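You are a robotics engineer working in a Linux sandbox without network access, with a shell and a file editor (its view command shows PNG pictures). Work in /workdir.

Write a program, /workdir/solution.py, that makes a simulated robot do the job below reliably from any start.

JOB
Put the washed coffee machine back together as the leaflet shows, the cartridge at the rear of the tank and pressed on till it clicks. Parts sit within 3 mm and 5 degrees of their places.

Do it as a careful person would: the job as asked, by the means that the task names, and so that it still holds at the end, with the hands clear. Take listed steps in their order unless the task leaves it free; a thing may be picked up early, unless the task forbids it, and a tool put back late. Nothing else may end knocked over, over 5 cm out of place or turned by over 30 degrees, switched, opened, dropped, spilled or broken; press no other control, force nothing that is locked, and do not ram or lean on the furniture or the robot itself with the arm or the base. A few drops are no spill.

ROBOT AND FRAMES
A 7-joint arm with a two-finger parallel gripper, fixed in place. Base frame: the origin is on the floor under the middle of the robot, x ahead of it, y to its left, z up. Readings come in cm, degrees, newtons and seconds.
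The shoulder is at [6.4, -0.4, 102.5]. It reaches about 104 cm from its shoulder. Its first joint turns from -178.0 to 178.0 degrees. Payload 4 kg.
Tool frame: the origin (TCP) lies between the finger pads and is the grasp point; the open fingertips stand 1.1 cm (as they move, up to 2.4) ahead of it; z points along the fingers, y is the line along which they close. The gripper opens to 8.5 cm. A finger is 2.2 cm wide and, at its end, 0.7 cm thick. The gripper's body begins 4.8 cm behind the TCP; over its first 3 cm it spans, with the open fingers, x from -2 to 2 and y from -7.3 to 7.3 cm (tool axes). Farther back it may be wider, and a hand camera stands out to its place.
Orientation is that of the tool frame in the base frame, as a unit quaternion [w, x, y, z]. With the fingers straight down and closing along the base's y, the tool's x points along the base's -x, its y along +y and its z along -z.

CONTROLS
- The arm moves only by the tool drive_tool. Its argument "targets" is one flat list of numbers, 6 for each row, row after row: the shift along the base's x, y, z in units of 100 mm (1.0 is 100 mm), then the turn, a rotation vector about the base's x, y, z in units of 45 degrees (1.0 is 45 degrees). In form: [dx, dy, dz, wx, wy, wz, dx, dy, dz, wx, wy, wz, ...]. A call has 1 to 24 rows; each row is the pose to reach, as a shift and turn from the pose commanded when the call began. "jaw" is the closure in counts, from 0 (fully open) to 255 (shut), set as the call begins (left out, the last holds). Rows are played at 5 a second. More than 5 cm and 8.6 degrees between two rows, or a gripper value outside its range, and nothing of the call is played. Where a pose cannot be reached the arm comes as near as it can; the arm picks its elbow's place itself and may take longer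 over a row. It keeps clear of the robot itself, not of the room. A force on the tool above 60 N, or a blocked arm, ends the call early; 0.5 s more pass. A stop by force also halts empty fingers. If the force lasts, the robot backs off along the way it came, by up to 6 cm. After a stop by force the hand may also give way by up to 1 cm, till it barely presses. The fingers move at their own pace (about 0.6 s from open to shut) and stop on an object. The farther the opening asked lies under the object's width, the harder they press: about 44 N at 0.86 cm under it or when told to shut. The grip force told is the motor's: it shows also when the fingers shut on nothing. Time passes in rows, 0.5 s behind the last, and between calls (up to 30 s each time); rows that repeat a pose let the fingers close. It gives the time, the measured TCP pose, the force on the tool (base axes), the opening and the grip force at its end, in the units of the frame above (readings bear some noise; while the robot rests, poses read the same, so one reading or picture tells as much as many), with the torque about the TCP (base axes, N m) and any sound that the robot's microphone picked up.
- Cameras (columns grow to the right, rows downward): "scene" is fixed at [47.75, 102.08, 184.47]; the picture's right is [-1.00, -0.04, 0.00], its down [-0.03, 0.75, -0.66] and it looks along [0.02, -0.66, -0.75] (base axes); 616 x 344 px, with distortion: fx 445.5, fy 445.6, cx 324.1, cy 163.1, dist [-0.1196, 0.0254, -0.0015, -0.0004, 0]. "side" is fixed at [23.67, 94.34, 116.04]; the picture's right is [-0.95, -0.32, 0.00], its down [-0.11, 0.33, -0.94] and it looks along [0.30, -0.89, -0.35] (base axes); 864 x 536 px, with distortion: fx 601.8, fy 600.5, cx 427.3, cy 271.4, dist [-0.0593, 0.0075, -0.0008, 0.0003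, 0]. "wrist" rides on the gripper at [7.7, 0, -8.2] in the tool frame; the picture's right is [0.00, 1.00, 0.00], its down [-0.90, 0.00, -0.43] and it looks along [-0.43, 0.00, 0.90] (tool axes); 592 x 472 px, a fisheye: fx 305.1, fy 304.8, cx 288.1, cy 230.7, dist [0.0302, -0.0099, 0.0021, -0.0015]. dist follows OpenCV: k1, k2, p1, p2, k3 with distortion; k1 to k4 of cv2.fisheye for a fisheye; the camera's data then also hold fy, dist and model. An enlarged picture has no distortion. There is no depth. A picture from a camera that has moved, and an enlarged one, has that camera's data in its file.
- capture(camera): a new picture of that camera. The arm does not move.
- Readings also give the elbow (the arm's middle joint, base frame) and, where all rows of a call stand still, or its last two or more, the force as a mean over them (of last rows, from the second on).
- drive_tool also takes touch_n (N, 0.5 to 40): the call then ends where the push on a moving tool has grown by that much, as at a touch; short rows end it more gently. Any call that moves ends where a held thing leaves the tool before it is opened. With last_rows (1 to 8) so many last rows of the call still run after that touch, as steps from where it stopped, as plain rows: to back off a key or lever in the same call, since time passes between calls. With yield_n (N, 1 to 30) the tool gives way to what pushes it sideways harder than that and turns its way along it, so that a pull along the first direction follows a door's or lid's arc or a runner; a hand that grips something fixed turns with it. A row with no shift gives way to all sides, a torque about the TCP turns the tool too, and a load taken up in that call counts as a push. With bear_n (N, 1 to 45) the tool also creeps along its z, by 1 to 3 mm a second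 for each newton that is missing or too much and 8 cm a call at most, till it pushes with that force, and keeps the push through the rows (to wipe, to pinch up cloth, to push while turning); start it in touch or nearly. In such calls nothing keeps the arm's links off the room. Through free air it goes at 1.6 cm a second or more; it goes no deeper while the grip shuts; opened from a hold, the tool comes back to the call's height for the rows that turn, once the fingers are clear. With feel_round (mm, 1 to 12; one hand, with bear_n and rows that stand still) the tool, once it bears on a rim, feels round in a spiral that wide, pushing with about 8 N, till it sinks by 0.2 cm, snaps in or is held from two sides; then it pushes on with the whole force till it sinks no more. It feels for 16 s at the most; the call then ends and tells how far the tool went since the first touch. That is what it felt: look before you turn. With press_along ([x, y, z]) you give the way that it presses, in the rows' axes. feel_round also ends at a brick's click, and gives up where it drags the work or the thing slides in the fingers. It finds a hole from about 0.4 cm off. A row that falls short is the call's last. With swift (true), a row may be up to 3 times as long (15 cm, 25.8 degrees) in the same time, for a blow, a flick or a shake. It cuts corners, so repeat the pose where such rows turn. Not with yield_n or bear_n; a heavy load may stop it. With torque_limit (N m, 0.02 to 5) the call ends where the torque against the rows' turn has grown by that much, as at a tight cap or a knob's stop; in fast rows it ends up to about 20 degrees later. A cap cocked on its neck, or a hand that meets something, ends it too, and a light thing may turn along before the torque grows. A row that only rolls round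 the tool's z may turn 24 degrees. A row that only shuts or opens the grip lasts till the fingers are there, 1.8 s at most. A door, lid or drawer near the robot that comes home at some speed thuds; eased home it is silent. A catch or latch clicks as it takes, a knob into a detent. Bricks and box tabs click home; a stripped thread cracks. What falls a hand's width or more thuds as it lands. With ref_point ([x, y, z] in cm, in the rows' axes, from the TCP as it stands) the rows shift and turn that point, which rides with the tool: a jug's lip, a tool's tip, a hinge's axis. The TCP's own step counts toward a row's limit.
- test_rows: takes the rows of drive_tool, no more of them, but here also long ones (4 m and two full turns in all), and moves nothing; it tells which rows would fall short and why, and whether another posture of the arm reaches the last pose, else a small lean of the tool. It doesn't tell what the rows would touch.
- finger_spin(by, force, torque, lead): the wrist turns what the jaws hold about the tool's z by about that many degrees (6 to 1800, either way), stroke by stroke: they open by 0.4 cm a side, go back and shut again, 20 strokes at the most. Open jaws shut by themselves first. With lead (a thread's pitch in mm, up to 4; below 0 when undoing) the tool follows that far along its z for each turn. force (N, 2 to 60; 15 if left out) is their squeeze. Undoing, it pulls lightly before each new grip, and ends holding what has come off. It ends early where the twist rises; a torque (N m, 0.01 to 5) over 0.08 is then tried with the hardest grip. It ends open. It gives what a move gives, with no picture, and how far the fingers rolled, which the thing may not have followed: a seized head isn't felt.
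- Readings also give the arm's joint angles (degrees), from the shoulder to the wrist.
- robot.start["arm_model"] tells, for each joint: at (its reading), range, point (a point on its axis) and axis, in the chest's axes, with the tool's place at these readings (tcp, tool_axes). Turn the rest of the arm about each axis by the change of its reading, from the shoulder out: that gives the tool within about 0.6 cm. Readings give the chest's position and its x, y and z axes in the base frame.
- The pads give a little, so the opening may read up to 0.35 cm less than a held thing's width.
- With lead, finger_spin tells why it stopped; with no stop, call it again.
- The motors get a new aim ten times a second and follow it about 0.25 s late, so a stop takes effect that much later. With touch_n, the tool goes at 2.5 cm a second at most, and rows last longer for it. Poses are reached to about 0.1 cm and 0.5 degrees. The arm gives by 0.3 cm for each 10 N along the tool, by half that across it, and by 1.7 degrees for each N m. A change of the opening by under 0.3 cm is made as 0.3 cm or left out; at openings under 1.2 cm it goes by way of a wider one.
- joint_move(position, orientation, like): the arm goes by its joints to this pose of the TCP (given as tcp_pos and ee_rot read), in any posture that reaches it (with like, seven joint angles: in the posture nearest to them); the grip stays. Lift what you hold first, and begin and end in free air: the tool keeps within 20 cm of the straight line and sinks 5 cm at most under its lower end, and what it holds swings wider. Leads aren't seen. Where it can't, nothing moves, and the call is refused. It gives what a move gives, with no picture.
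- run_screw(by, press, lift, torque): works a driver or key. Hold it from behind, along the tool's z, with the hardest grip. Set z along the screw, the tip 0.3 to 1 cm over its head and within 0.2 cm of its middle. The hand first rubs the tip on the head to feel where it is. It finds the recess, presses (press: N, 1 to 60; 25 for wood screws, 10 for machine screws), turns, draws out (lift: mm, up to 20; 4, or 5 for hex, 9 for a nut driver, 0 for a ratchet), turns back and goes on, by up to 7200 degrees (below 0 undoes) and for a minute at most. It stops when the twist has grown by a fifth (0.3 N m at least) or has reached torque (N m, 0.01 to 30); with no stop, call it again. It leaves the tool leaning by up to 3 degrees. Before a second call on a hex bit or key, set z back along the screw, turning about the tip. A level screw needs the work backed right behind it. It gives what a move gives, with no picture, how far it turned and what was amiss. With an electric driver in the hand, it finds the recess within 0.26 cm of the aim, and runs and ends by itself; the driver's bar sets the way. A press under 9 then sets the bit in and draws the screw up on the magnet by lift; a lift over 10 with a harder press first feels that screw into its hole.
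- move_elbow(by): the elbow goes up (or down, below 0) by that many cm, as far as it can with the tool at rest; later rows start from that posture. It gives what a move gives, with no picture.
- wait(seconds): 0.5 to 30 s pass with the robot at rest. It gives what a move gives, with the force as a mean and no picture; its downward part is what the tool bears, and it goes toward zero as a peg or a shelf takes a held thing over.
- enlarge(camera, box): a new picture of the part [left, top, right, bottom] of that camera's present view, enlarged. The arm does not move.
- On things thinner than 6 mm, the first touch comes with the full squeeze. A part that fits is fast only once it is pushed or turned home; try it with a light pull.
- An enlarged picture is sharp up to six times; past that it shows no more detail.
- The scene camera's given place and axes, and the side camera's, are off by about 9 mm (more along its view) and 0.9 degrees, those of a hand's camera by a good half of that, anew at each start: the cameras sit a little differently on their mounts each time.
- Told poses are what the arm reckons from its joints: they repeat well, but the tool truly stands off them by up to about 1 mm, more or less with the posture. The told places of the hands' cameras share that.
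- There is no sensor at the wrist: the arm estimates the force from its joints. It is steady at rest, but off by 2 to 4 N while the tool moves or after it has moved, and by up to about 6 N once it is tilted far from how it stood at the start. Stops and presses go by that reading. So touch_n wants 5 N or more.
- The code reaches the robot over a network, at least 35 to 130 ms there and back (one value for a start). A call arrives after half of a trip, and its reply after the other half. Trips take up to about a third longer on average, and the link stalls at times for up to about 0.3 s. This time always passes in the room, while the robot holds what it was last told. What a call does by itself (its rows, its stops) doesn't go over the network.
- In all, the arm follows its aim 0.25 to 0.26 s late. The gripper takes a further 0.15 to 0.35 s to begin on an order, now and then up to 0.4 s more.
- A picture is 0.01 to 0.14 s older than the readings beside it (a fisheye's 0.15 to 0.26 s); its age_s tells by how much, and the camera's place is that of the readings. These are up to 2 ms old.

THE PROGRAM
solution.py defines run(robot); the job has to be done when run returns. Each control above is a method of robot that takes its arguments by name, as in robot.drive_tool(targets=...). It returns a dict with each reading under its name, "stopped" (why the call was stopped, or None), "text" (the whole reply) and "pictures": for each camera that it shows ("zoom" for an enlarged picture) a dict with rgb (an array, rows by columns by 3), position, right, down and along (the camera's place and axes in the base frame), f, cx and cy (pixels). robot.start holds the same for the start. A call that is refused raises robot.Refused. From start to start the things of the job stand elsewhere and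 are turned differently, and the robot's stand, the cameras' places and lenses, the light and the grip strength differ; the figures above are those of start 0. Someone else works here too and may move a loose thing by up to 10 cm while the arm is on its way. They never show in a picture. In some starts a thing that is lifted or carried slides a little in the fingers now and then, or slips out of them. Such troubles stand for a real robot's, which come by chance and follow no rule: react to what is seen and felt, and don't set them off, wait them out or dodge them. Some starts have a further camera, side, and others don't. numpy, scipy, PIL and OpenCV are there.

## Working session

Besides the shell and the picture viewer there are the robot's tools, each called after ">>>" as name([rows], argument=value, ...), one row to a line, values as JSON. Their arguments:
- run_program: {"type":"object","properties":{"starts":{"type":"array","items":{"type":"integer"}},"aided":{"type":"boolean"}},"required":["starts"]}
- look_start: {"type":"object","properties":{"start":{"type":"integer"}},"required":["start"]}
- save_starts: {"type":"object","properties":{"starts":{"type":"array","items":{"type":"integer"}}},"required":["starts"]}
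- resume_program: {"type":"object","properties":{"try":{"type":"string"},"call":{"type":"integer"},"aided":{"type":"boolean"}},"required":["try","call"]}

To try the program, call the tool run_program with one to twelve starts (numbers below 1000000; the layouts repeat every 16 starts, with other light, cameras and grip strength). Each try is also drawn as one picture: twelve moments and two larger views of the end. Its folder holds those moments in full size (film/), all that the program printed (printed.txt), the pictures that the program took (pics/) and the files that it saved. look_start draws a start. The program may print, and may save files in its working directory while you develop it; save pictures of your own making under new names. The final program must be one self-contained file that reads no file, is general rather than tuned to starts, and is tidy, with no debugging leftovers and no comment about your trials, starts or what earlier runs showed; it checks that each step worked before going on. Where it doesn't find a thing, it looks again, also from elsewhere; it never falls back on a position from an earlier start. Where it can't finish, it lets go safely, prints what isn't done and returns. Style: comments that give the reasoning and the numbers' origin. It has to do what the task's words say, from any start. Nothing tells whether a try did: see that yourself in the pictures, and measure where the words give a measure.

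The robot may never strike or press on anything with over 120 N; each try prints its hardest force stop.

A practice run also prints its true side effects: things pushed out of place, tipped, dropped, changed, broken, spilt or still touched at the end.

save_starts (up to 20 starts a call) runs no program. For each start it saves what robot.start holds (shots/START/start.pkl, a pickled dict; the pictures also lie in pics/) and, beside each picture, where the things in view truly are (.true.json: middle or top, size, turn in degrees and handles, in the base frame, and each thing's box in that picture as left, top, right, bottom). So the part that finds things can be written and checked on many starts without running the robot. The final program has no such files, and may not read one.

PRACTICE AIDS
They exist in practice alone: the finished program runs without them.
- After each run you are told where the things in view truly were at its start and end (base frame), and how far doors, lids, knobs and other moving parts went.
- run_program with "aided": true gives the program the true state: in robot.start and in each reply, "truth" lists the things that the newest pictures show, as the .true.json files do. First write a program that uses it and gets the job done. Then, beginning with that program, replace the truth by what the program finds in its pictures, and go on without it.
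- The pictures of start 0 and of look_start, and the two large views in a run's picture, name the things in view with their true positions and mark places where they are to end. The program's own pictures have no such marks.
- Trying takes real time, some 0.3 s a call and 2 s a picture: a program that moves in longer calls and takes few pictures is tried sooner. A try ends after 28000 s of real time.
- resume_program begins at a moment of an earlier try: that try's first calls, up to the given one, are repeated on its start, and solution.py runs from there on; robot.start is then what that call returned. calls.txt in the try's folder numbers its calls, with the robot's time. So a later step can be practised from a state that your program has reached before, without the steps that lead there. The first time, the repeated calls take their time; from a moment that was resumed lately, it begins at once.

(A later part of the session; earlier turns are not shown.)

```bash
cd /workdir; cat src/c_vision.py
```

```text
from b_parts import *


# ----------------------------------------------------------------------------------------
# Pictures.
# ----------------------------------------------------------------------------------------
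def camera_pose(picture):
    return frame(picture['position'], picture['right'], picture['down'], picture['along'])


def lens_pixels(picture, points):
    """Where points, given in the camera's frame, fall in a picture that has lens distortion."""
    matrix = np.array([[picture['f'], 0, picture['cx']], [0, picture['fy'], picture['cy']], [0, 0, 1]])
    project = cv2.fisheye.projectPoints if picture['model'] == 'fisheye' else cv2.projectPoints
    points = np.ascontiguousarray(points, float).reshape(-1, 1, 3)
    return project(points, np.zeros(3), np.zeros(3), matrix, np.array(picture['dist'], float))[0][:, 0]


def sample(image, uv):
    """The image's values at the pixel positions in an array of rows by columns by 2."""
    uv = uv.astype(np.float32)
    return cv2.remap(image, uv[..., 0], uv[..., 1], cv2.INTER_LINEAR, borderMode=cv2.BORDER_REPLICATE)


def tones(rgb):
    """Log brightness, redness and blueness. A change of light or exposure only shifts these."""
    r, g, b = np.moveaxis(np.log(cv2.GaussianBlur(rgb.astype(np.float32), (0, 0), 1.0) + 8), -1, 0)
    return np.stack([(r + g + b) / 3, r - g, b - g], -1)


# How much the bare table varies in those three within a picture.
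TABLE_SPREAD = np.array([0.22, 0.025, 0.035], np.float32)
# The redness and blueness of grey things, less the table's.
GREY = np.array([-0.02, 0.055], np.float32)


def table_likeness(tone, table):
    return np.exp(-0.5 * np.sum(((tone - table) / TABLE_SPREAD) ** 2, -1))


def table_tone(tone):
    """The commonest of the light ones among these tones: the floor and most parts are darker."""
    tone = tone[::len(tone) // 600 + 1]
    tone = tone[tone[:, 0] > np.percentile(tone[:, 0], 85) - 0.5]
    like = table_likeness(tone[:, None], tone)
    weights = like[like.sum(1).argmax()]
    return weights @ tone / weights.sum()


def find_table(pictures):
    """The table's frame: the rectangle of its size that covers most of what has its colour.
    That is the commonest light colour round the spot that the scene camera is aimed at."""
    span = np.arange(-170, 171.0)
    x, y = np.meshgrid(span, span)
    ground = np.stack([x, y, np.full_like(x, TABLE_HEIGHT)], -1)
    _, _, sight, eye = camera_pose(pictures['scene'])[:3].T
    aimed_at = np.linalg.norm(ground - eye - sight * (TABLE_HEIGHT - eye[2]) / sight[2], axis=-1) < 35
    evidence = np.zeros(x.shape, np.float32)
    for picture in (pictures['scene'], pictures['wrist']):
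        local = apply(inv(camera_pose(picture)), ground)
        uv = lens_pixels(picture, local).reshape(*x.shape, 2)
        seen = (local[..., 2] > 0.6 * np.linalg.norm(local, axis=-1)) & np.all(
            (uv > 0) & (uv < picture['rgb'].shape[1::-1]), -1)
        if seen[aimed_at].mean() > 0.25:
            tone = sample(tones(picture['rgb']), uv)
            # Things hide parts of the table, so another colour tells less than its own does.
            evidence += seen * (table_likeness(tone, table_tone(tone[seen & aimed_at])) - 0.15)
    best = (-np.inf, None)
    for yaw in range(0, 180, 2):
        turned = cv2.getRotationMatrix2D((170, 170), yaw, 1)
        cover = cv2.blur(cv2.warpAffine(evidence, turned, x.shape), tuple(2 * TABLE_HALF.astype(int) + 1))
        _, score, _, spot = cv2.minMaxLoc(cover)
        if score > best[0]:
            middle = cv2.invertAffineTransform(turned) @ [*spot, 1] - 170
            best = (score, shift(*middle, TABLE_HEIGHT) @ turn(Z, yaw))
    table = best[1]
    return table if table[:2, 1] @ table[:2, 3] > 0 else table @ turn(Z, 180)


class Camera:
    """The wrist camera. `mount` is how it truly sits against its told pose; see `fit`."""

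    def __init__(self, robot, tool, table):
        self.robot, self.lens, self.table = robot, robot.start['pictures']['wrist'], table
        self.on_tool = inv(tool) @ camera_pose(self.lens)
        self.mount = np.eye(4)

    def view(self, tool, opening, middle, radius):
        """An enlarged picture of the ball round `middle`, as far as the camera sees it."""
        local = apply(inv(tool @ self.on_tool), middle)
        size = np.array(self.lens['rgb'].shape[1::-1])
        half = np.clip(self.lens['f'] * np.arctan2(radius, np.linalg.norm(local)), 45, size[1] / 2 - 1)
        centre = np.clip(lens_pixels(self.lens, local)[0], half, size - half)
        box = [int(v) for v in (*(centre - half), *(centre + half))]
        picture = self.robot.enlarge(camera='wrist', box=box)['pictures']['zoom']
        return View(picture, self, tool, opening)


class View:
    """A picture without distortion, with the pose and opening that the hand had."""

    def __init__(self, picture, camera, tool, opening):
        self.rgb, self.camera, self.tool, self.maps = picture['rgb'], camera, tool, {}
        # The camera's told place is off against the TCP's by a millimetre or two that doesn't turn
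        # with the hand, so it is reckoned from the TCP.
        self.told, self.f = camera_pose(picture), picture['f']
        self.told[:3, 3] = apply(tool, camera.on_tool[:3, 3])
        self.centre = np.array([picture['cx'], picture['cy']])
        self.size = np.array(self.rgb.shape[1::-1])
        self.fingers = finger_model(round(opening, 1))
        # Bodies whose edges a search is to pass over.
        self.known = []

    @property
    def pose(self):
        return self.told @ self.camera.mount

    def light(self):
        """Log brightness makes edges in shade and in light alike; the offset holds the grain down."""
        return np.log(self.rgb.astype(np.float32) / 255 + 0.12)

    def tone(self):
        """The picture's tones less those of the table in it."""
        tone = tones(self.rgb)
        uv = np.stack(np.meshgrid(*[np.arange(4, size, 8) for size in self.size]), -1).reshape(-1, 2)
        table = self.camera.table
        spots = apply(inv(table), self.point_at(uv, table[2, 3]))
        uv = uv[np.all(np.abs(spots[:, :2]) < TABLE_HALF, 1)] if np.mean(np.abs(spots[:, :2]) < TABLE_HALF) > 0.6 else uv
        tone -= table_tone(tone[uv[:, 1], uv[:, 0]]).astype(np.float32)
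        # An overexposed channel may have any higher value, so there a hue is taken as near to grey as it can be.
        hue, full = tone[..., 1:], self.rgb > 245
        tone[..., 1:] = np.where(np.where(hue < GREY, full[..., ::2], full[..., 1:2]), GREY, hue)
        return tone

    def point_at(self, uv, height):
        """Where the rays through these pixels reach that height."""
        pose = self.pose
        rays = (uv - self.centre) / self.f @ pose[:3, :2].T + pose[:3, 2]
        return pose[:3, 3] + rays * (height - pose[2, 3]) / np.minimum(rays[..., 2:], -1e-3)

    def nears(self, body, more=0.0):
        """Whether the ball round a body, made larger by `more`, reaches into the picture."""
        middle = apply(body[1], body[0].middle)
        scale = self.scale(middle)
        off = np.abs(self.pixels(middle) - self.size / 2) - self.size / 2
        return scale < self.f / 3 and off.max() < (body[0].reach + more) * scale

    def pixels(self, points):
        local = apply(inv(self.pose), points)
        return local[..., :2] / np.maximum(local[..., 2:], 1e-3) * self.f + self.centre

    def scale(self, point):
        """Pixels to a centimetre at that point."""
        return self.f / max(apply(inv(self.pose), point)[2], 1e-3)

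    def shows(self, points, bodies=()):
        """Which points are in the picture, and behind neither a finger nor a body (model, pose)."""
        uv = self.pixels(points)
        seen = np.all((uv > 3) & (uv < self.size - 4), 1)
        for model, pose in [(self.fingers, self.tool), *bodies]:
            back = inv(pose)
            seen[seen] = ~model.hides(apply(back, self.pose[:3, 3]), apply(back, points[seen]))
        return seen

    def edges(self, body, others):
        """The body's visible edges, a point every 5 pixels: points and directions in its own frame."""
        model, pose = body
        middle = apply(pose, model.middle)
        contour = model.contour(apply(inv(pose), self.pose[:3, 3]), max(5 / self.scale(middle), model.reach / 60))
        seen = self.shows(apply(pose, contour['points']), [other for other in others if other is not body])
        return {key: value[seen] for key, value in contour.items()}

    def steps_across(self, uv, normals, reach):
        """The six strongest steps in colour along each normal: where (pixels), and how clear (0 to 1)."""
        offsets = np.arange(-reach, reach + 1.0)
        lines = uv[:, None] + offsets[:, None] * normals[:, None]
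        beside = normals[:, None, ::-1] * [-1, 1]
        profile = sum(sample(self.light, lines + k * beside) for k in range(-2, 3)) / 5
        slope = np.linalg.norm(gaussian_filter1d(profile, 0.9, axis=1, order=1), axis=2)
        a, b, c = slope[:, :-2], slope[:, 1:-1], slope[:, 2:]
        peaks = np.where((b > a) & (b >= c), b, 0)
        places = offsets[1:-1] + np.clip(0.5 * (a - c) / np.minimum(a - 2 * b + c, -1e-9), -0.5, 0.5)
        best = np.argsort(-peaks, 1)[:, :6]
        return np.take_along_axis(places, best, 1), np.take_along_axis(peaks, best, 1)


# ----------------------------------------------------------------------------------------
# Fitting a model's edges to pictures.
# ----------------------------------------------------------------------------------------
# The slope of log brightness, per pixel, at which an edge counts half: twice that of the grain.
FAINT_EDGE = 0.03
# A thing that is there has 0.6 to 0.9 of its edges borne out, a wrong guess mostly under 0.45.
GOOD, SURE, SEEN = 0.68, 0.58, 0.45


class Guess:
    """Bodies (model, pose) that move as one, and how far they may be off: `give` holds cm and
    degrees along and about the axes of the frame `about`, and `likely` such steps to other likely poses.
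    `fit` corrects the poses, and sets `support` to the share of their edges that the pictures bear out."""

    def __init__(self, bodies, give, about, likely=()):
        self.bodies, self.give, self.about, self.likely = list(bodies), np.array(give, float), about, list(likely)
        self.motion, self.support, self.count = np.eye(4), 0.0, 0

    @property
    def pose(self):
        return self.bodies[0][1]

    def move(self, motion):
        self.bodies = [(model, motion @ pose) for model, pose in self.bodies]
        self.about, self.motion = motion @ self.about, motion @ self.motion


def fit(views, guesses, others, spread=0.5, calibrate=False):
    """Moves the guesses till their edges lie on those in the pictures; `others` may hide them.
    `spread` is how far from its model edge a picture edge is looked for at first (cm). With
    `calibrate`, which takes views from several sides, the camera's mount and the height that
    all the guesses stand at are corrected too."""
    camera = views[0].camera
    # The mount is said to be off by about 0.5 cm and 0.5 degrees.
    give = np.concatenate([guess.give for guess in guesses] + [calibrate * np.r_[[0.6] * 6, 2.0]])
    weights, total = 1 / np.maximum(give, 1e-4) ** 2, np.zeros(len(give))
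    for step, width in enumerate(np.geomspace(spread, 0.04, 4 + int(4 * spread ** 0.5 * (1 + calibrate)))):
        if step % 2 == 0:
            bodies = [body for guess in guesses for body in guess.bodies] + others
            edges = [(view, g, b, view.edges(body, bodies)) for view in views
                     for g, guess in enumerate(guesses) for b, body in enumerate(guess.bodies) if view.nears(body)]
        rows = []
        for view, g, b, edge in edges:
            if len(edge['points']) > 3:
                own, common, *found = edge_rows(view, guesses[g].bodies[b][1], edge, guesses[g].about, width)
                slopes = np.zeros((len(own), len(give)))
                slopes[:, 6 * g:6 * g + 6], slopes[:, -7:] = own, common
                rows.append((slopes, *found, np.full(len(own), g)))
        if not rows:
            return
        slopes, offsets, strength, widths, owner = (np.concatenate(column) for column in zip(*rows))
        clear = strength ** 2 / (strength ** 2 + FAINT_EDGE ** 2)
        change = np.zeros(len(give))
        for _ in range(4):
            # Each point weighs the steps near it, strong ones more, against having no edge at all.
            nearness = np.exp(-0.5 * ((offsets - (slopes @ change)[:, None]) / widths[:, None]) ** 2)
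            belief = clear * (1 + np.minimum(strength / 0.1, 2)) * nearness
            belief /= belief.sum(1, keepdims=True) + 0.15
            # Neighbouring points share their errors, so ten of them count as one.
            weighted = slopes.T / widths ** 2 / 10
            change = np.linalg.solve(weighted * belief.sum(1) @ slopes + np.diag(weights),
                                     weighted @ np.sum(belief * offsets, 1) - weights * total)
        total += change
        borne_out = np.max(clear * nearness ** 0.5, 1)
        for g, guess in enumerate(guesses):
            guess.move(shift(0, 0, change[-1]) @ guess.about @ twist(change[6 * g:6 * g + 6]) @ inv(guess.about))
            guess.count = np.sum(owner == g)
            # A few points prove little: ten without an edge are counted in.
            guess.support = borne_out[owner == g].sum() / (guess.count + 10)
        if calibrate:
            camera.mount = camera.mount @ twist(change[-7:-1])


def refine(views, guess, others, spread):
    """The best of several fits of a guess. The first keeps to the nearest edges, as a wide search
    may slide onto a neighbouring line; the others have to do clearly better. While the fit is
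    poor, more are begun at the likely poses, and to either side along each way that the guess may give."""
    steps = guess.likely + [sign * 1.5 * guess.give * axis for axis in np.eye(6)[guess.give > 0.1] for sign in (-1, 1)]
    best = None
    for count, (step, width) in enumerate([(np.zeros(6), 0.12), (np.zeros(6), spread)] + [(s, 0.25) for s in steps]):
        if count > 1 and best.support > GOOD:
            break
        trial = copy.copy(guess)
        trial.move(guess.about @ twist(step) @ inv(guess.about))
        fit(views, [trial], others, width)
        if best is None or trial.support > best.support + 0.03:
            best = trial
    return best


def edge_rows(view, pose, edge, about, width):
    """For each edge point: how it moves across its edge with its body's pose, and with the mount
    and the height; the steps found across it (cm), their strengths, and the width they count in."""
    points = apply(pose, edge['points'])
    uv = view.pixels(points)
    tangent = unit(view.pixels(points + 0.01 * edge['tangent'] @ pose[:3, :3].T) - uv)
    normals = tangent[:, ::-1] * [-1, 1]
    local = apply(inv(view.pose), points)
    scale = view.f / local[:, 2]
    offsets, strength = view.steps_across(uv, normals, min(int(3 * width * scale.mean()) + 4, 120))
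    across = np.column_stack([normals, -np.sum(normals * local[:, :2], 1) / local[:, 2]])
    turned = across @ (inv(about) @ view.pose)[:3, :3].T
    own = np.hstack([turned, np.radians(np.cross(apply(inv(about), points), turned))])
    common = np.column_stack([-across, -np.radians(np.cross(local, across)), across @ view.pose[2, :3]])
    return own, common, offsets / scale[:, None], strength, np.maximum(width, 1 / scale)


# ----------------------------------------------------------------------------------------
# Searching pictures for a part.
# ----------------------------------------------------------------------------------------
# The parts' colours as ranges of the three tones less the table's, from pictures in varied light.
COLOURS = {
    'dark': [(-9, -0.6), (-0.09, 0.02), (-0.02, 0.2)],
    'brown': [(-9, -0.5), (0.08, 0.55), (-0.4, 0.02)],
    'gold': [(-9, 9), (0.05, 0.7), (-9, -0.45)],
    'red': [(-1.5, 9), (0.22, 9), (-0.15, 0.15)],
    'blue': [(-1.5, 9), (-9, -0.16), (0.2, 9)],
    'teal': [(-1.1, -0.3), (-0.25, -0.06), (0.03, 0.2)],
    'glass': [(-0.7, -0.1), (-0.14, -0.03), (0.0, 0.08)],
    'steel': [(-0.9, 9), (-0.06, 0.005), (0.025, 0.13)],
    'white': [(-0.7, 9), (-0.035, 0.005), (0.025, 0.08)],
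    'paper': [(-1.5, 9), (-0.06, 0.03), (0.025, 0.13)],
}
DIRECTIONS = 8
# A search covers tiles of this many cells to either side; a cell is a 22nd of the part's reach.
TILE = 20


def colour_match(tone, colour):
    """1 inside the colour's ranges, falling to 0 a little outside them."""
    low, high = np.array(COLOURS[colour], np.float32).T
    outside = np.maximum(low - tone, tone - high) / np.array([0.25, 0.03, 0.02], np.float32)
    return np.clip(1 - outside.max(-1), 0, 1)


def colour_support(views, body, others):
    """The share of the body's visible surface that has its colour in the pictures. Glass has it only
    with the table behind it, and steel only where it mirrors what is above."""
    model, pose = body
    points, face = model.surface(300)
    points, normals, matches = apply(pose, points), model.normals[face] @ pose[:3, :3].T, [np.zeros(3)]
    for view in filter(lambda view: view.nears(body), views):
        rays = points - view.pose[:3, 3]
        slant = np.sum(rays * normals, 1)
        seen = (slant < 0) & ((model.colours[face] != 'steel') | (rays[:, 2] > 2 * slant * normals[:, 2]))
        seen[seen] = view.shows(points[seen], [body, *others])
        clear = seen & (model.colours[face] == 'glass')
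        seen[clear] = view.shows(view.point_at(view.pixels(points[clear]), view.camera.table[2, 3]), others)
        tone = sample(view.tone, view.pixels(points)[None])[0]
        matches += [colour_match(tone[seen & (model.colours[face] == colour)], colour)
                    for colour in set(model.colours)]
    return float(np.concatenate(matches).mean())


def edge_directions(run):
    """The numbers of the maps for edges that run along these steps in a picture."""
    return np.round(np.arctan2(run[..., 0], -run[..., 1]) / np.pi * DIRECTIONS).astype(int) % DIRECTIONS


def known_edges(view, size):
    """For each direction, where in the picture, shrunk to that size, the known bodies have an edge."""
    known = np.zeros((DIRECTIONS, *size[::-1]), bool)
    for body in filter(view.nears, view.known):
        edge = view.edges(body, view.known)
        uv, ahead = (view.pixels(apply(body[1], edge['points'] + step * edge['tangent'])) for step in (0, 0.01))
        column, row = (uv * size / view.size).astype(int).T
        known[edge_directions(ahead - uv), row, column] = True
    return maximum_filter(known, (3, 5, 5), mode=('wrap', 'constant', 'constant'))


def feature_maps(view, level):
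    """The picture, shrunk by 2 ** (level / 2), as maps of how well each spot suits an edge of
    each direction, each colour, and the lack of each colour (0 to 100)."""
    if level not in view.maps:
        size = tuple(np.round(view.size / 2 ** (level / 2)).astype(int))
        light = cv2.resize(view.light, size, interpolation=cv2.INTER_AREA)
        gx, gy = (cv2.Sobel(light, cv2.CV_32F, *order) / 8 for order in ((1, 0), (0, 1)))
        power = np.sum(gx ** 2 + gy ** 2, -1)
        maps = []
        for angle in np.arange(DIRECTIONS) * np.pi / DIRECTIONS:
            share = np.sum((gx * np.cos(angle) + gy * np.sin(angle)) ** 2, -1) / (power + 1e-9)
            edge = cv2.dilate(share ** 3 * power / (power + (1.5 * FAINT_EDGE) ** 2), np.ones((3, 3)))
            # Where there are edges all round, as in print, one more means little.
            maps.append(edge - 0.5 * cv2.blur(edge, (15, 15)))
        maps = list(np.where(known_edges(view, size), np.minimum(maps, 0.15), maps))
        tone = cv2.resize(view.tone, size, interpolation=cv2.INTER_AREA)
        colours = [colour_match(tone, colour) for colour in COLOURS]
        maps = (100 * np.clip(maps + colours + [1 - colour for colour in colours], 0, 1)).astype(np.uint8)
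        view.maps[level] = np.pad(maps, ((0, 0), (2 * TILE + 1,) * 2, (2 * TILE + 1,) * 2), constant_values=20)
    return view.maps[level]


@functools.lru_cache(maxsize=None)
def template(model, direction):
    """A model as seen from a direction: 64 edge points, their directions, and 48 points for
    colour with their maps' numbers, the last 16 of them just outside the outline."""
    eye = model.middle + 6 * model.reach * unit(direction)
    contour = model.contour(eye, model.reach / 25)
    points, face = model.surface(400)
    seen = model.facing(eye)[face] & ~model.hides(eye, points)
    beside = contour['points'] + contour['out'] * model.reach / 8
    free = ~model.hides(eye, beside + model.reach * unit(beside - eye) * 2)

    def evenly(among, count):
        return np.flatnonzero(among)[np.linspace(0, np.sum(among) - 1, count).astype(int)]

    edge, inside, outside = evenly(np.ones(len(free)), 64), evenly(seen, 32), evenly(free, 16)
    maps = [DIRECTIONS + list(COLOURS).index(model.colours[f]) for f in np.r_[face[inside], contour['face'][outside]]]
    return (contour['points'][edge], contour['tangent'][edge], np.concatenate([points[inside], beside[outside]]),
            np.array(maps) + len(COLOURS) * (np.arange(48) >= 32))


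def tile_scores(view, model, poses, cell, tile):
    """Slides the pictures of a model at these poses, which share their middle, by up to `tile` steps
    of about a cell each way. Returns the scores by pose, row and column, and the step in pixels."""
    middle = apply(poses[0], model.middle)
    level = max(0, round(2 * np.log2(cell * view.scale(middle))))
    maps, zoom = feature_maps(view, level), 2 ** (level / 2)
    sights = np.einsum('nji,j->ni', poses[:, :3, :3], unit(view.pose[:3, 3] - middle))
    points, tangents, spots, spot_maps = (np.array(column) for column in zip(
        *[template(model, tuple(sight)) for sight in np.round(3 * sights)]))

    def pixels(local):
        return view.pixels(local @ poses[:, :3, :3].transpose(0, 2, 1) + poses[:, None, :3, 3])

    edge_maps = edge_directions(pixels(points + 0.01 * tangents) - pixels(points))
    windows = np.lib.stride_tricks.sliding_window_view(maps, (2 * tile + 1,) * 2, axis=(1, 2))
    corner = np.round((pixels(np.concatenate([points, spots], 1)) + 0.5) / zoom + 2 * TILE - tile + 0.5).astype(int)
    corner = np.clip(corner, 0, np.array(windows.shape[2:0:-1]) - 1)
    return windows[np.hstack([edge_maps, spot_maps]), corner[..., 1], corner[..., 0]].sum(1, dtype=np.uint16), zoom


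def match_tile(view, model, poses, cell):
    """The best score and pose of a model that is slid over a level tile."""
    middle = apply(poses[0], model.middle)
    scores, zoom = tile_scores(view, model, poses, cell, TILE)
    best, row, column = np.unravel_index(scores.argmax(), scores.shape)
    found = view.point_at(view.pixels(middle) + zoom * (np.array([column, row]) - TILE), middle[2])
    return int(scores.max()), shift(found - middle) @ poses[best]


def search(views, part, rests, around, radius, table):
    """Rough poses of a part resting on the table within the radius, the best first."""
    model = part.model
    cell = max(model.reach / 22, 0.17)
    pitch = 1.8 * TILE * cell
    span = np.arange(-np.ceil(radius / pitch - 0.5), np.ceil(radius / pitch - 0.5) + 1) * pitch
    found = []
    for rest in rests:
        # Turning an upright part by a turn that leaves it the same shows nothing new.
        turns = part.turns if abs(rest[2, 2]) > 0.99 else 1
        turned = np.array([turn(Z, yaw) @ rest for yaw in (np.arange(0, 360 / turns, 7.5) if turns else [0])])
        for x, y in itertools.product(span, span):
            spot = apply(inv(table), around)[:2] + (x, y)
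            if np.hypot(x, y) < radius + pitch / 2 and np.all(np.abs(spot) < TABLE_HALF + pitch / 4):
                poses = shift(apply(table, (*spot, 0))) @ turned
                middle = apply(poses[0], model.middle)
                found += [match_tile(view, model, poses, cell) for view in views
                          if view.nears((model, poses[0]), pitch / 2 - model.reach)
                          and view.scale(middle) * cell > 0.7]
    return [pose for _, pose in sorted(found, key=lambda match: -match[0])]


@functools.lru_cache(maxsize=None)
def all_turns(part):
    """A part, with its middle on the origin, turned every way in steps of about 15 degrees."""
    slants = np.degrees(np.arccos(np.linspace(1, -1, 190)))
    return np.array([turn(Z, 137.5 * k) @ turn(Y, slant) @ turn(Z, spin) @ shift(-part.model.middle)
                     for k, slant in enumerate(slants) for spin in (np.arange(0, 360 / part.turns, 15) if part.turns else [0])])


def search_anyhow(views, part, around, radius, others, height):
    """Rough poses of a part that lies on or in other things, within the radius; the best first.
    Neither its height nor its tilt is known, so space is searched cube by cube in all views together."""
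    model, turned, found = part.model, all_turns(part), []
    cell, points = model.reach / 14, model.surface(40)[0]
    cube = cell * (np.indices((15, 15, 15)).reshape(3, -1).T - 7)
    count = int(np.ceil(radius / (15 * cell) - 0.5))

    def gaps(spots):
        return np.min([body.distance(apply(inv(place), spots)) for body, place in others], 0)

    for centre in around + 15 * cell * (np.indices((2 * count + 1,) * 3).reshape(3, -1).T - count):
        seeing = [view for view in views if view.nears((model, shift(centre - model.middle)), -model.reach / 2)]
        if len(seeing) < 2 or gaps(centre[None])[0] > 2 * model.reach:
            continue
        spots = centre + cube
        spots = spots[(spots[:, 2] > height + 0.3) & (np.abs(gaps(spots) - model.reach / 2) < model.reach / 2 + 1)]
        for poses in np.array_split(shift(centre) @ turned, len(turned) // 190) if len(spots) else []:
            total = 0
            for view in seeing:
                scores, zoom = tile_scores(view, model, poses, cell, 12)
                column, row = np.clip(np.round((view.pixels(spots) - view.pixels(centre)) / zoom).astype(int) + 12, 0, 24).T
                total = total + scores[:, row, column] / np.float32(len(seeing))
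            found += [(total[k].max(), shift(spots[total[k].argmax()] - centre) @ poses[k])
                      for k in np.argsort(-total.max(1))[:12]]
    for _, pose in sorted(found, key=lambda match: -match[0]):
        surface = apply(pose, points)
        if surface[:, 2].min() > height - 3 * cell and abs(gaps(surface).min()) < 3 * cell:
            yield pose
```

```bash
cd /workdir; cat src/d_arm.py; cat src/e_scene.py
```

```text
from c_vision import *


# ----------------------------------------------------------------------------------------
# The arm.
# ----------------------------------------------------------------------------------------
class Trouble(Exception):
    """A step didn't go as it should; the message says what was seen or felt."""


class Missing(Trouble):
    """A thing can't be found, so that trying again is of no use."""


class NoGrip(Trouble):
    """The hand can't get at a part as it lies, or can't bring it where it is to go."""


# Shoulder to elbow, elbow to wrist and wrist to TCP, from the robot's arm model.
UPPER_ARM, FOREARM, HAND = 42.08, 31.43, 30.95
# The wrist is kept 0.9 cm short of the stretched arm and 2 cm short of the folded one.
FARTHEST, NEAREST = 72.6, 26.5
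# A row may take 5 cm and 8.6 degrees; a call 24 rows.
ROW_CM, ROW_DEGREES, ROWS = 4.0, 7.0, 24
FINGERS_DOWN = turn(X, 180)


def line(a, b, count=20):
    """Poses along the straight way from a to b."""
    spin = rotvec(b @ inv(a))
    return np.array([shift(a[:3, 3] + u * (b - a)[:3, 3]) @ twist(np.r_[0, 0, 0, u * spin]) @ shift(-a[:3, 3]) @ a
                     for u in np.linspace(0, 1, count)])


def paced(way, pace=ROW_CM):
    """Rows along a way of closely spaced poses. It starts and ends with a half step, so that
    corners aren't cut and a held part isn't jerked."""
    turns = Rotation.from_matrix(way[:, :3, :3])
    lengths = np.maximum(np.linalg.norm(np.diff(way[:, :3, 3], axis=0), axis=1) / pace,
                         np.degrees((turns[1:] * turns[:-1].inv()).magnitude()) / ROW_DEGREES) + 1e-6
    gone = np.r_[0, np.cumsum(lengths)]
    count = int(np.ceil(gone[-1]))
    marks = np.r_[(np.arange(count) + 0.5) / count, 1] * gone[-1]
    rows = np.tile(np.eye(4), (len(marks), 1, 1))
    rows[:, :3, :3] = Slerp(gone, turns)(marks).as_matrix()
    rows[:, :3, 3] = np.column_stack([np.interp(marks, gone, way[:, k, 3]) for k in range(3)])
    return rows


def elbow_up(wrist):
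    """For wrist points, from the shoulder: the elbow, the forearm's direction and the elbow's axis."""
    span = np.linalg.norm(wrist, axis=-1, keepdims=True)
    out = wrist / span
    side = unit(np.cross(Z, out))
    ahead = (UPPER_ARM ** 2 - FOREARM ** 2 + span ** 2) / (2 * span)
    elbow = ahead * out + np.sqrt(np.maximum(UPPER_ARM ** 2 - ahead ** 2, 0)) * np.cross(out, side)
    return elbow, unit(wrist - elbow), side


class Arm:
    """Moves the robot and keeps its latest readings."""

    def __init__(self, robot):
        self.robot = robot
        model, self.chest = robot.start['arm_model'], np.array(robot.start['chest position'])
        self.joints = list(zip(self.chest + model['point'], unit(model['axis']), model['at']))
        self.first_pose = frame(self.chest + model['tcp'], *model['tool_axes'])
        self.shoulder = self.chest + [*model['point'][0][:2], model['point'][1][2]]
        self.clicked = False
        self.note(robot.start)

    def note(self, reply):
        w, x, y, z = reply['ee_rot']
        self.pose = frame(reply['tcp_pos'], *Rotation.from_quat([x, y, z, w]).as_matrix().T)
        self.opening = float(np.clip(reply['gripper_width'], 0, FULL_OPENING))
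        self.force = np.array(reply.get('mean force', reply['contact_force']), float)
        self.angles, self.stopped = np.array(reply['joint angles']), reply['stopped']
        self.clicked |= any(word in str(reply.get('heard')) for word in ('snap', 'click'))

    # ------------------------------------------------------------------ reach
    def wrist(self, poses):
        return poses[..., :3, 3] - HAND * poses[..., :3, 2] - self.shoulder

    def posture(self, poses, like=0.0):
        """Tool poses as the arm has them with its elbow up: the wrist's bearing, radius and height
        from the shoulder, and its roll, bend and spin (the last three joints). The arm's limits
        are plain bounds on these, so it can follow any straight line between two postures. Of
        the wrist's two ways to bend, it is the one whose roll is nearer to `like`."""
        x, z, wrist = poses[..., :3, 0], poses[..., :3, 2], self.wrist(poses)
        _, fore, side = elbow_up(wrist)
        hinge = unit(np.cross(fore, z))
        usual = side * np.cos(np.radians(like)) + np.cross(side, fore) * np.sin(np.radians(like))
        hinge = hinge * np.where(np.sum(hinge * usual, -1, keepdims=True) < 0, -1, 1)

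        def angle(a, b, c):
            return np.degrees(np.arctan2(np.sum(a * b, -1), np.sum(a * c, -1)))

        return np.stack([angle(wrist, Y, X), np.linalg.norm(wrist[..., :2], axis=-1), wrist[..., 2],
                         angle(hinge, np.cross(side, fore), side), angle(z, np.cross(hinge, fore), fore),
                         angle(x, hinge, np.cross(z, hinge))], -1)

    def pose_of(self, posture):
        bearing, radius, height, roll, bend, spin = posture
        wrist = radius * radial(bearing) + height * Z
        _, fore, side = elbow_up(wrist)
        hinge = apply(turn(fore, -roll), side)
        z = apply(turn(hinge, bend), fore)
        x = apply(turn(z, -spin), np.cross(z, hinge))
        return frame(self.shoulder + wrist + HAND * z, x, np.cross(z, x), z)

    def angles_for(self, pose, like=0.0):
        """The joint angles of a pose's posture."""
        bearing, _, _, roll, bend, spin = self.posture(pose, like)
        elbow, fore, _ = elbow_up(self.wrist(pose))
        return np.array([bearing, heading((elbow[2], elbow @ radial(bearing))), 0, angle_between(elbow, fore), roll, bend, spin])

    def forward(self, angles):
        """The tool's poses for rows of joint angles."""
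        poses = np.eye(4)
        for (point, axis, at), column in zip(self.joints, angles.T):
            poses = poses @ shift(point) @ np.array([turn(axis, angle - at) for angle in column]) @ shift(-point)
        return poses @ self.first_pose

    def strain(self, poses):
        """What each tool pose costs the arm: 0 if it is easy, infinite if it is out of reach. The
        limits leave room, as the arm moves its elbow and that changes the wrist's angles."""
        _, radius, height, roll, bend, spin = np.moveaxis(self.posture(poses), -1, 0)
        span = np.hypot(radius, height)
        out = np.linalg.norm(poses[..., :2, 3] - self.shoulder[:2], axis=-1)
        cost = 0
        for value, easy, limit in ((span, 67, FARTHEST), (span, 34, NEAREST), (bend, 100, 114), (bend, -25, -90),
                                   (np.abs(bend), 28, 14), (np.abs(roll), 50, 115), (np.abs(spin), 100, 155),
                                   (out, 28, 20), (radius, 28, 20)):
            share = np.maximum((value - easy) / (limit - easy), 0)
            cost = cost + np.where(share > 1, np.inf, 1.5 * share ** 2)
        return cost

    def rise(self, pose, by, plumb=False):
        """A way up from a pose. It draws in as far as the wrist needs to reach or, if `plumb`, leans the
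        hand over the TCP for that. It leans out where the wrist would bend too far. Where the wrist would
        come straight, at which the arm swings its elbow round, it is kept as it is; the hand then swings
        up by half as much again."""
        if by <= 0:
            return pose[None]
        first = self.posture(pose)
        for stiff in (False, True):
            way = []
            for height in np.linspace(0, by / 1.5 if stiff else by, 8)[1:]:
                up = shift(0, 0, height) @ pose
                _, radius, level = self.posture(up)[:3]
                limits = np.sqrt(np.maximum(np.array([NEAREST + 1, FARTHEST - 0.2]) ** 2 - level ** 2, 20 ** 2))
                inward = self.wrist(up) * [1, 1, 0] * (np.clip(radius, *limits) / radius - 1)
                lean = plumb * np.degrees(np.cross(inward, up[:3, 2]) / HAND)
                up = shift(self.shoulder + self.wrist(up) + inward) @ twist(np.r_[0, 0, 0, lean]) @ shift(
                    -up[:3, 3]) @ up @ shift(0, 0, HAND)
                way.append(np.minimum(self.posture(up, first[3]), [999, 999, 999, 999, 114, 999]))
            way = np.array(way)
            if stiff:
                way[:, 3:] = first[3:]
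            if (np.min(way[:, 4] * np.sign(first[4])) > min(abs(first[4]), 24) - 1
                    and np.abs(way[:, 3] - first[3]).max() < 45 and np.abs(way[:, 5]).max() < 160):
                break
        return np.array([pose] + [self.pose_of(posture) for posture in way])

    # ------------------------------------------------------------------ moves
    def drive(self, **arguments):
        try:
            self.note(self.robot.drive_tool(**arguments))
        except self.robot.Refused as refusal:
            raise Trouble(f'a move was refused: {refusal}')

    def play(self, poses, **options):
        """Drives through the poses; tells whether it got to the last. Each call's rows count from
        the measured pose, which takes out what the arm sags under a load."""
        poses = list(poses)
        while poses:
            rows = np.array([np.r_[pose[:3, 3] - self.pose[:3, 3], rotvec(pose @ inv(self.pose))]
                             for pose in poses[:ROWS]])
            # Far round, rotation vectors lie farther apart than the turns they stand for.
            too_far = np.linalg.norm(np.diff(rows[:, 3:], axis=0), axis=1) > 8.3
            count = 1 + np.argmax(too_far) if too_far.any() else len(rows)
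            targets = (rows[:count] / np.repeat([10, 45], 3)).ravel().tolist()
            self.drive(targets=targets, **options)
            miss = inv(poses[count - 1]) @ self.pose
            if self.stopped or np.linalg.norm(miss[:3, 3]) > 0.8 or np.linalg.norm(rotvec(miss)) > 1.3:
                return False
            poses = poses[count:]
        return True

    def glide(self, pose, pace=2.0, **options):
        """Goes straight to a pose nearby and comes to rest there."""
        return self.play([*paced(line(self.pose, pose, 2), pace), pose], **options)

    def open_to(self, opening):
        """Sets the fingers and stands still till they are there (1.4 s, with their delay)."""
        jaw = int(round(255 * np.clip(1 - opening / FULL_OPENING, 0, 1)))
        self.drive(targets=[0.0] * 6 * 5, jaw=jaw)

    def bear(self, force, aside=(0, 0), **options):
        """Presses straight down with that force for 1.6 s, that far (cm) aside of where the tool is."""
        row = [float(aside[0]) / 10, float(aside[1]) / 10, 0.0, 0.0, 0.0, 0.0]
        self.drive(targets=row * 8, bear_n=force, press_along=[0, 0, -1], **options)

    def swing(self, angles, pose):
        """Goes by the joints, through rows of angles, to the pose that they end at. This is what
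        keeps the elbow up. It is split up till joints that turn evenly keep within about a
        centimetre of that way, and so near each chord that the robot needs no detour."""
        way = self.forward(angles)
        ends = way[[0, -1], :3, 3]
        aside = np.linalg.norm(way[:, :3, 3] - np.linspace(*ends, len(way)), axis=1).max()
        even = self.forward(np.linspace(*angles[[0, -1]], len(way)))
        bent = np.linalg.norm((even - way)[:, :3] * [8, 8, 8, 1], axis=(1, 2)).max() > 1.2
        if len(way) > 4 and (bent or aside > 14 or way[:, 2, 3].min() < ends[:, 2].min() - 3):
            half = len(way) // 2
            return self.swing(angles[:half + 1], way[half]) and self.swing(angles[half:], pose)
        try:
            self.note(self.robot.joint_move(position=pose[:3, 3].tolist(), like=angles[-1].tolist(),
                                            orientation=np.roll(Rotation.from_matrix(pose[:3, :3]).as_quat(), 1).tolist()))
        except self.robot.Refused:
            return self.play(paced(np.array([self.pose, *way[1:-1], pose])))
        return not self.stopped
from d_arm import *


# ----------------------------------------------------------------------------------------
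# Where things are, and ways between them.
# ----------------------------------------------------------------------------------------
def placed(poses, balls):
    """Balls given in a frame, for each of that frame's poses."""
    centres = balls[..., :3] @ np.swapaxes(poses[..., :3, :3], -1, -2) + poses[..., None, :3, 3]
    return np.concatenate([centres, np.broadcast_to(balls[..., 3:], (*centres.shape[:-1], 1))], -1)


def gaps_to(model, pose, balls, most):
    """How far each ball is from a thing; no more is told than `most`."""
    gaps = np.full(balls.shape[:-1], float(most))
    local = apply(inv(pose), balls[..., :3])
    outside = np.abs(local - model.middle) - model.half
    near = np.maximum(np.maximum(outside[..., 0], outside[..., 1]), outside[..., 2]) - balls[..., 3] < most
    gaps[near] = np.minimum(model.distance(local[near]) - balls[..., 3][near], most)
    return gaps


class Scene:
    """The table and the poses of the things on it. A part in the hand is not among them.
    `bases` tells for parts in the machine or the block which of the two they are in.
    `perched` names parts that lie anyhow on other things, and `failed` holds tool poses at which
    something went wrong."""

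    def __init__(self, table):
        self.table, self.poses, self.bases, self.perched, self.failed = table, {}, {}, set(), []

    @property
    def height(self):
        return self.table[2, 3]

    def group(self, name):
        """A thing and the parts that are in it."""
        return [name] + [part for part, base in self.bases.items() if base == name]

    def bodies(self, names=None, without=()):
        return [(PARTS[name].model, self.poses[name]) for name in (self.poses if names is None else names)
                if name not in without]

    def move(self, name, motion):
        for part in self.group(name):
            self.poses[part] = motion @ self.poses[part]

    def remove(self, name):
        self.bases.pop(name, None)
        self.perched.discard(name)
        return self.poses.pop(name, None)

    def too_low(self, balls, least):
        """How much each set of balls lacks to be over the height `least`, and over all things within
        10 cm: so far each may have been moved since it was seen. The leaflet stands out of the way."""
        safe = np.full(balls.shape[:-1], least)
        for model, pose in self.bodies(without=['leaflet']):
            top = apply(pose, model.points)[:, 2].max() + 1
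            if top > least:
                level = balls[..., :3] * [1, 1, 0] + apply(pose, model.middle) * Z
                outside = np.maximum(np.abs(apply(inv(pose), level) - model.middle) - model.half, 0)
                safe = np.where(np.linalg.norm(outside, axis=-1) < 10 + balls[..., 3], np.maximum(safe, top), safe)
        return np.max(safe - balls @ [0, 0, 1, -1], -1, initial=0)

    def clearance(self, balls, without=(), most=3.0, table_spare=0.0):
        """The least gap of each set of balls to the table, the room and the things. Walls and a
        counter stand just past the table's ends and back."""
        if not balls.size:
            return np.zeros(balls.shape[:-2])
        x, y, z = np.moveaxis(apply(inv(self.table), balls[..., :3]), -1, 0)
        room = np.minimum(TABLE_HALF[0] - np.abs(x), TABLE_HALF[1] - y) - balls[..., 3]
        gaps = np.minimum(room, (z - balls[..., 3]) * (1 + table_spare))
        flat = balls.reshape(-1, 4)
        low, high = (flat[:, :3] - flat[:, 3:]).min(0), (flat[:, :3] + flat[:, 3:]).max(0)
        for model, pose in self.bodies(without=without):
            middle = apply(pose, model.middle)
            if np.linalg.norm(middle - np.clip(middle, low, high)) < model.reach + most:
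                gaps = np.minimum(gaps, gaps_to(model, pose, balls, most))
        return np.minimum(gaps.min(-1), most)


def shunning(poses, failed):
    """An added cost for tool poses within 2 cm and 15 degrees of ones that led to trouble."""
    return sum(2.0 * ((np.linalg.norm(poses[:, :3, 3] - pose[:3, 3], axis=1) < 2)
                      & (np.sum(poses[:, :3, :3] * pose[:3, :3], (1, 2)) > 1 + 2 * np.cos(np.radians(15))))
               for pose in failed)


def arm_balls(arm, poses, balls):
    """The hand's balls at each pose, and the forearm's, which may pass low over the machine."""
    wrist = arm.wrist(poses)[..., None, :]
    forearm = arm.shoulder + wrist + np.array([[0.2], [0.4], [0.6]]) * (elbow_up(wrist)[0] - wrist)
    forearm = np.concatenate([forearm, np.full((*forearm.shape[:-1], 1), 5.0)], -1)
    return np.concatenate([placed(poses, balls), forearm], -2)


def swing_angles(arm, scene, first, last, kind):
    """Rows of joint angles from first to last, or None if the arm can't go that way. Joints that
    turn evenly take the hand round an 'arc'. 'straight' keeps the TCP on the chord of that;
    'round' is for a hand that swings out too far near an end of the table, and does it over the middle."""
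    between = (first + last) / 2
    if kind == 'round':
        between[0] = heading(scene.table[:3, 3] - arm.shoulder)
    angles = np.concatenate([np.linspace(first, between, 21), np.linspace(between, last, 21)[1:]])
    if kind == 'straight':
        poses = arm.forward(angles)
        poses[:, :3, 3] = np.linspace(*poses[[0, -1], :3, 3], len(poses))
        for row in range(1, len(poses) - 1):
            angles[row] = arm.angles_for(poses[row], angles[row - 1, 4])
        span = np.linalg.norm(arm.wrist(poses), axis=1)
        if (np.abs(np.diff(angles, axis=0)).max() > 15 or np.any(np.abs(angles[:, 4:]) > (130, 116, 170))
                or span.max() > FARTHEST + 0.4 or span.min() < NEAREST):
            return None
    return angles


def route(arm, scene, goal, hands, least, may_rise=True, carrying=False, in_stages=False):
    """A way up, joint angles that swing over, and a way down to a pose. `hands` are the hand's
    balls as its fingers move, which they do before it goes down. It is the lowest route that keeps
    2.5 cm from everything, or as near to that as its ends allow, and that over a distance is
    nowhere too low. `in_stages` it may be only the first stretch of a lower route, with no way
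    down. None if no route is free."""
    ends, held = np.array([arm.pose, goal]), [hands[0], hands[0], np.concatenate(hands), hands[-1]]
    lowest = [np.min(placed(pose, balls) @ [0, 0, 1, -1]) for pose, balls in zip(ends, held[1:])]
    lowest[0] = lowest[0] if may_rise else np.inf
    near = np.linalg.norm((goal - arm.pose)[:2, 3]) < 6 and np.linalg.norm(rotvec(goal @ inv(arm.pose))) < 30
    heights = [0] * bool(near) + list(np.arange(least + 1.5, scene.height + 52, 3))
    kinds = [('straight', False, 0)] * bool(carrying) + [
        (kind, plumb, worse + 0.2 * bool(carrying)) for kind, plumb, worse in (('arc', False, 0), ('arc', True, 0.3), ('round', False, 0.5))]
    best, stage = (-np.inf, None, 0), None
    for (kind, plumb, worse), height in itertools.product(kinds, heights):
        if best[0] > -0.15 - worse:
            break
        up, down = (arm.rise(pose, height - low if height - low > 0.7 else 0, plumb) for pose, low in zip(ends, lowest))
        angles = swing_angles(arm, scene, arm.angles if len(up) == 1 else arm.angles_for(up[-1], arm.angles[4]),
                              arm.angles_for(down[-1], arm.posture(goal)[3]), kind)
        if angles is None:
            continue
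        over = arm.forward(angles)
        legs = [np.concatenate([leg[:1], paced(leg, 2.0)]) if len(leg) > 1 else leg for leg in (up, over, down[-1:], down[::-1])]
        around = [arm_balls(arm, leg, balls) for leg, balls in zip(legs, held)]
        gaps = np.concatenate([scene.clearance(leg) for leg in around])
        gone = np.linalg.norm(np.concatenate(legs)[:, None, :3, 3] - ends[:, :3, 3], axis=-1)
        spare = gaps - np.minimum(2.5, np.min(gaps[[0, -1]] + 0.1 * gone, 1))
        if not near:
            spare[len(legs[0]):-len(legs[3])] -= 0.1 * np.concatenate([scene.too_low(leg, least) for leg in around[1:3]])
        if gaps.min() > min(0.3, gaps[0], gaps[-1]) - 0.1 and spare.min() - worse > best[0] + 0.02:
            best = (spare.min() - worse, (up, angles, down[::-1]), height)
        last_free = np.argmax(spare < -0.1) - 1 - len(legs[0])
        if in_stages and kind == 'straight' and not stage and 0 < last_free < len(legs[1]):
            end = legs[1][last_free]
            if np.linalg.norm((end - up[-1])[:2, 3]) > 6 and np.isfinite(arm.strain(end)):
                stage = ((up, angles[:1 + np.linalg.norm(over - end, axis=(1, 2)).argmin()], None), height)
    return stage[0] if stage and stage[1] < best[2] - 4 else best[1]


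@functools.lru_cache(maxsize=None)
def sight_frames():
    """Frames whose z looks down at the origin, up to 50 degrees off the vertical, rolled all round."""
    return np.array([turn(radial(side), slant) @ turn(Z, roll) @ FINGERS_DOWN
                     for slant in range(0, 51, 10) for side in range(0, 360 if slant else 1, 30)
                     for roll in range(0, 360, 20)])


def viewpoints(arm, scene, camera, target, distance, balls):
    """Tool poses that put the target 14 degrees above the middle of the wrist picture, clear of
    the fingers, with their costs and their lines of sight."""
    sights = sight_frames()
    poses = shift(target) @ sights @ shift(0, 0, -distance) @ turn(X, -14) @ inv(camera.on_tool)
    cost = arm.strain(poses) + np.abs(arm.posture(poses)[:, 5]) / 200 + shunning(poses, scene.failed)
    fit_for_it = np.isfinite(cost)
    poses, cost, sights = poses[fit_for_it], cost[fit_for_it], sights[fit_for_it]
    clear = scene.clearance(arm_balls(arm, poses, balls), most=4) >= 4
    return poses[clear], cost[clear], sights[clear, :3, 2]
```

```bash
cd /workdir; cat lg; ls runs | tail -12; grep -n "Trying\|OFF\|set right" runs/033_start1146/log.txt | cut -c1-200 | head -30
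```

```text
#!/bin/sh
# lg RUN FROM TO [pattern to drop] : log lines between these calls
awk -v a=$2 -v b=$3 '{n=substr($0,2,4)+0; if (n>=a && n<=b) print}' /workdir/runs/$1/log.txt | grep -Ev "${4:-^$}" | sed 's/stopped in row \([0-9]*\): the force on the tool changed.*/TOUCH@\1/; s/  */ /g' | cut -c1-${W:-190}
032_start1146
032_start1151
033_start1146
033_start1148
033_start1149
033_start1150
033_start1152
033_start1153
033_start1155
033_start1158
033_start1159
033_start1163
585:[ 161  323.0] PRINT Trying again: the tank lid is not where it was.
1439:[ 459  841.7] PRINT Trying again: the scoop stops 0.7 cm short.
1520:[ 498  900.6] PRINT Trying again: the scoop stops 0.5 cm short.
1607:[ 516  931.3] PRINT Trying again: the scoop is not where it was.
2047:[ 644 1198.1] PRINT OFF: 
```

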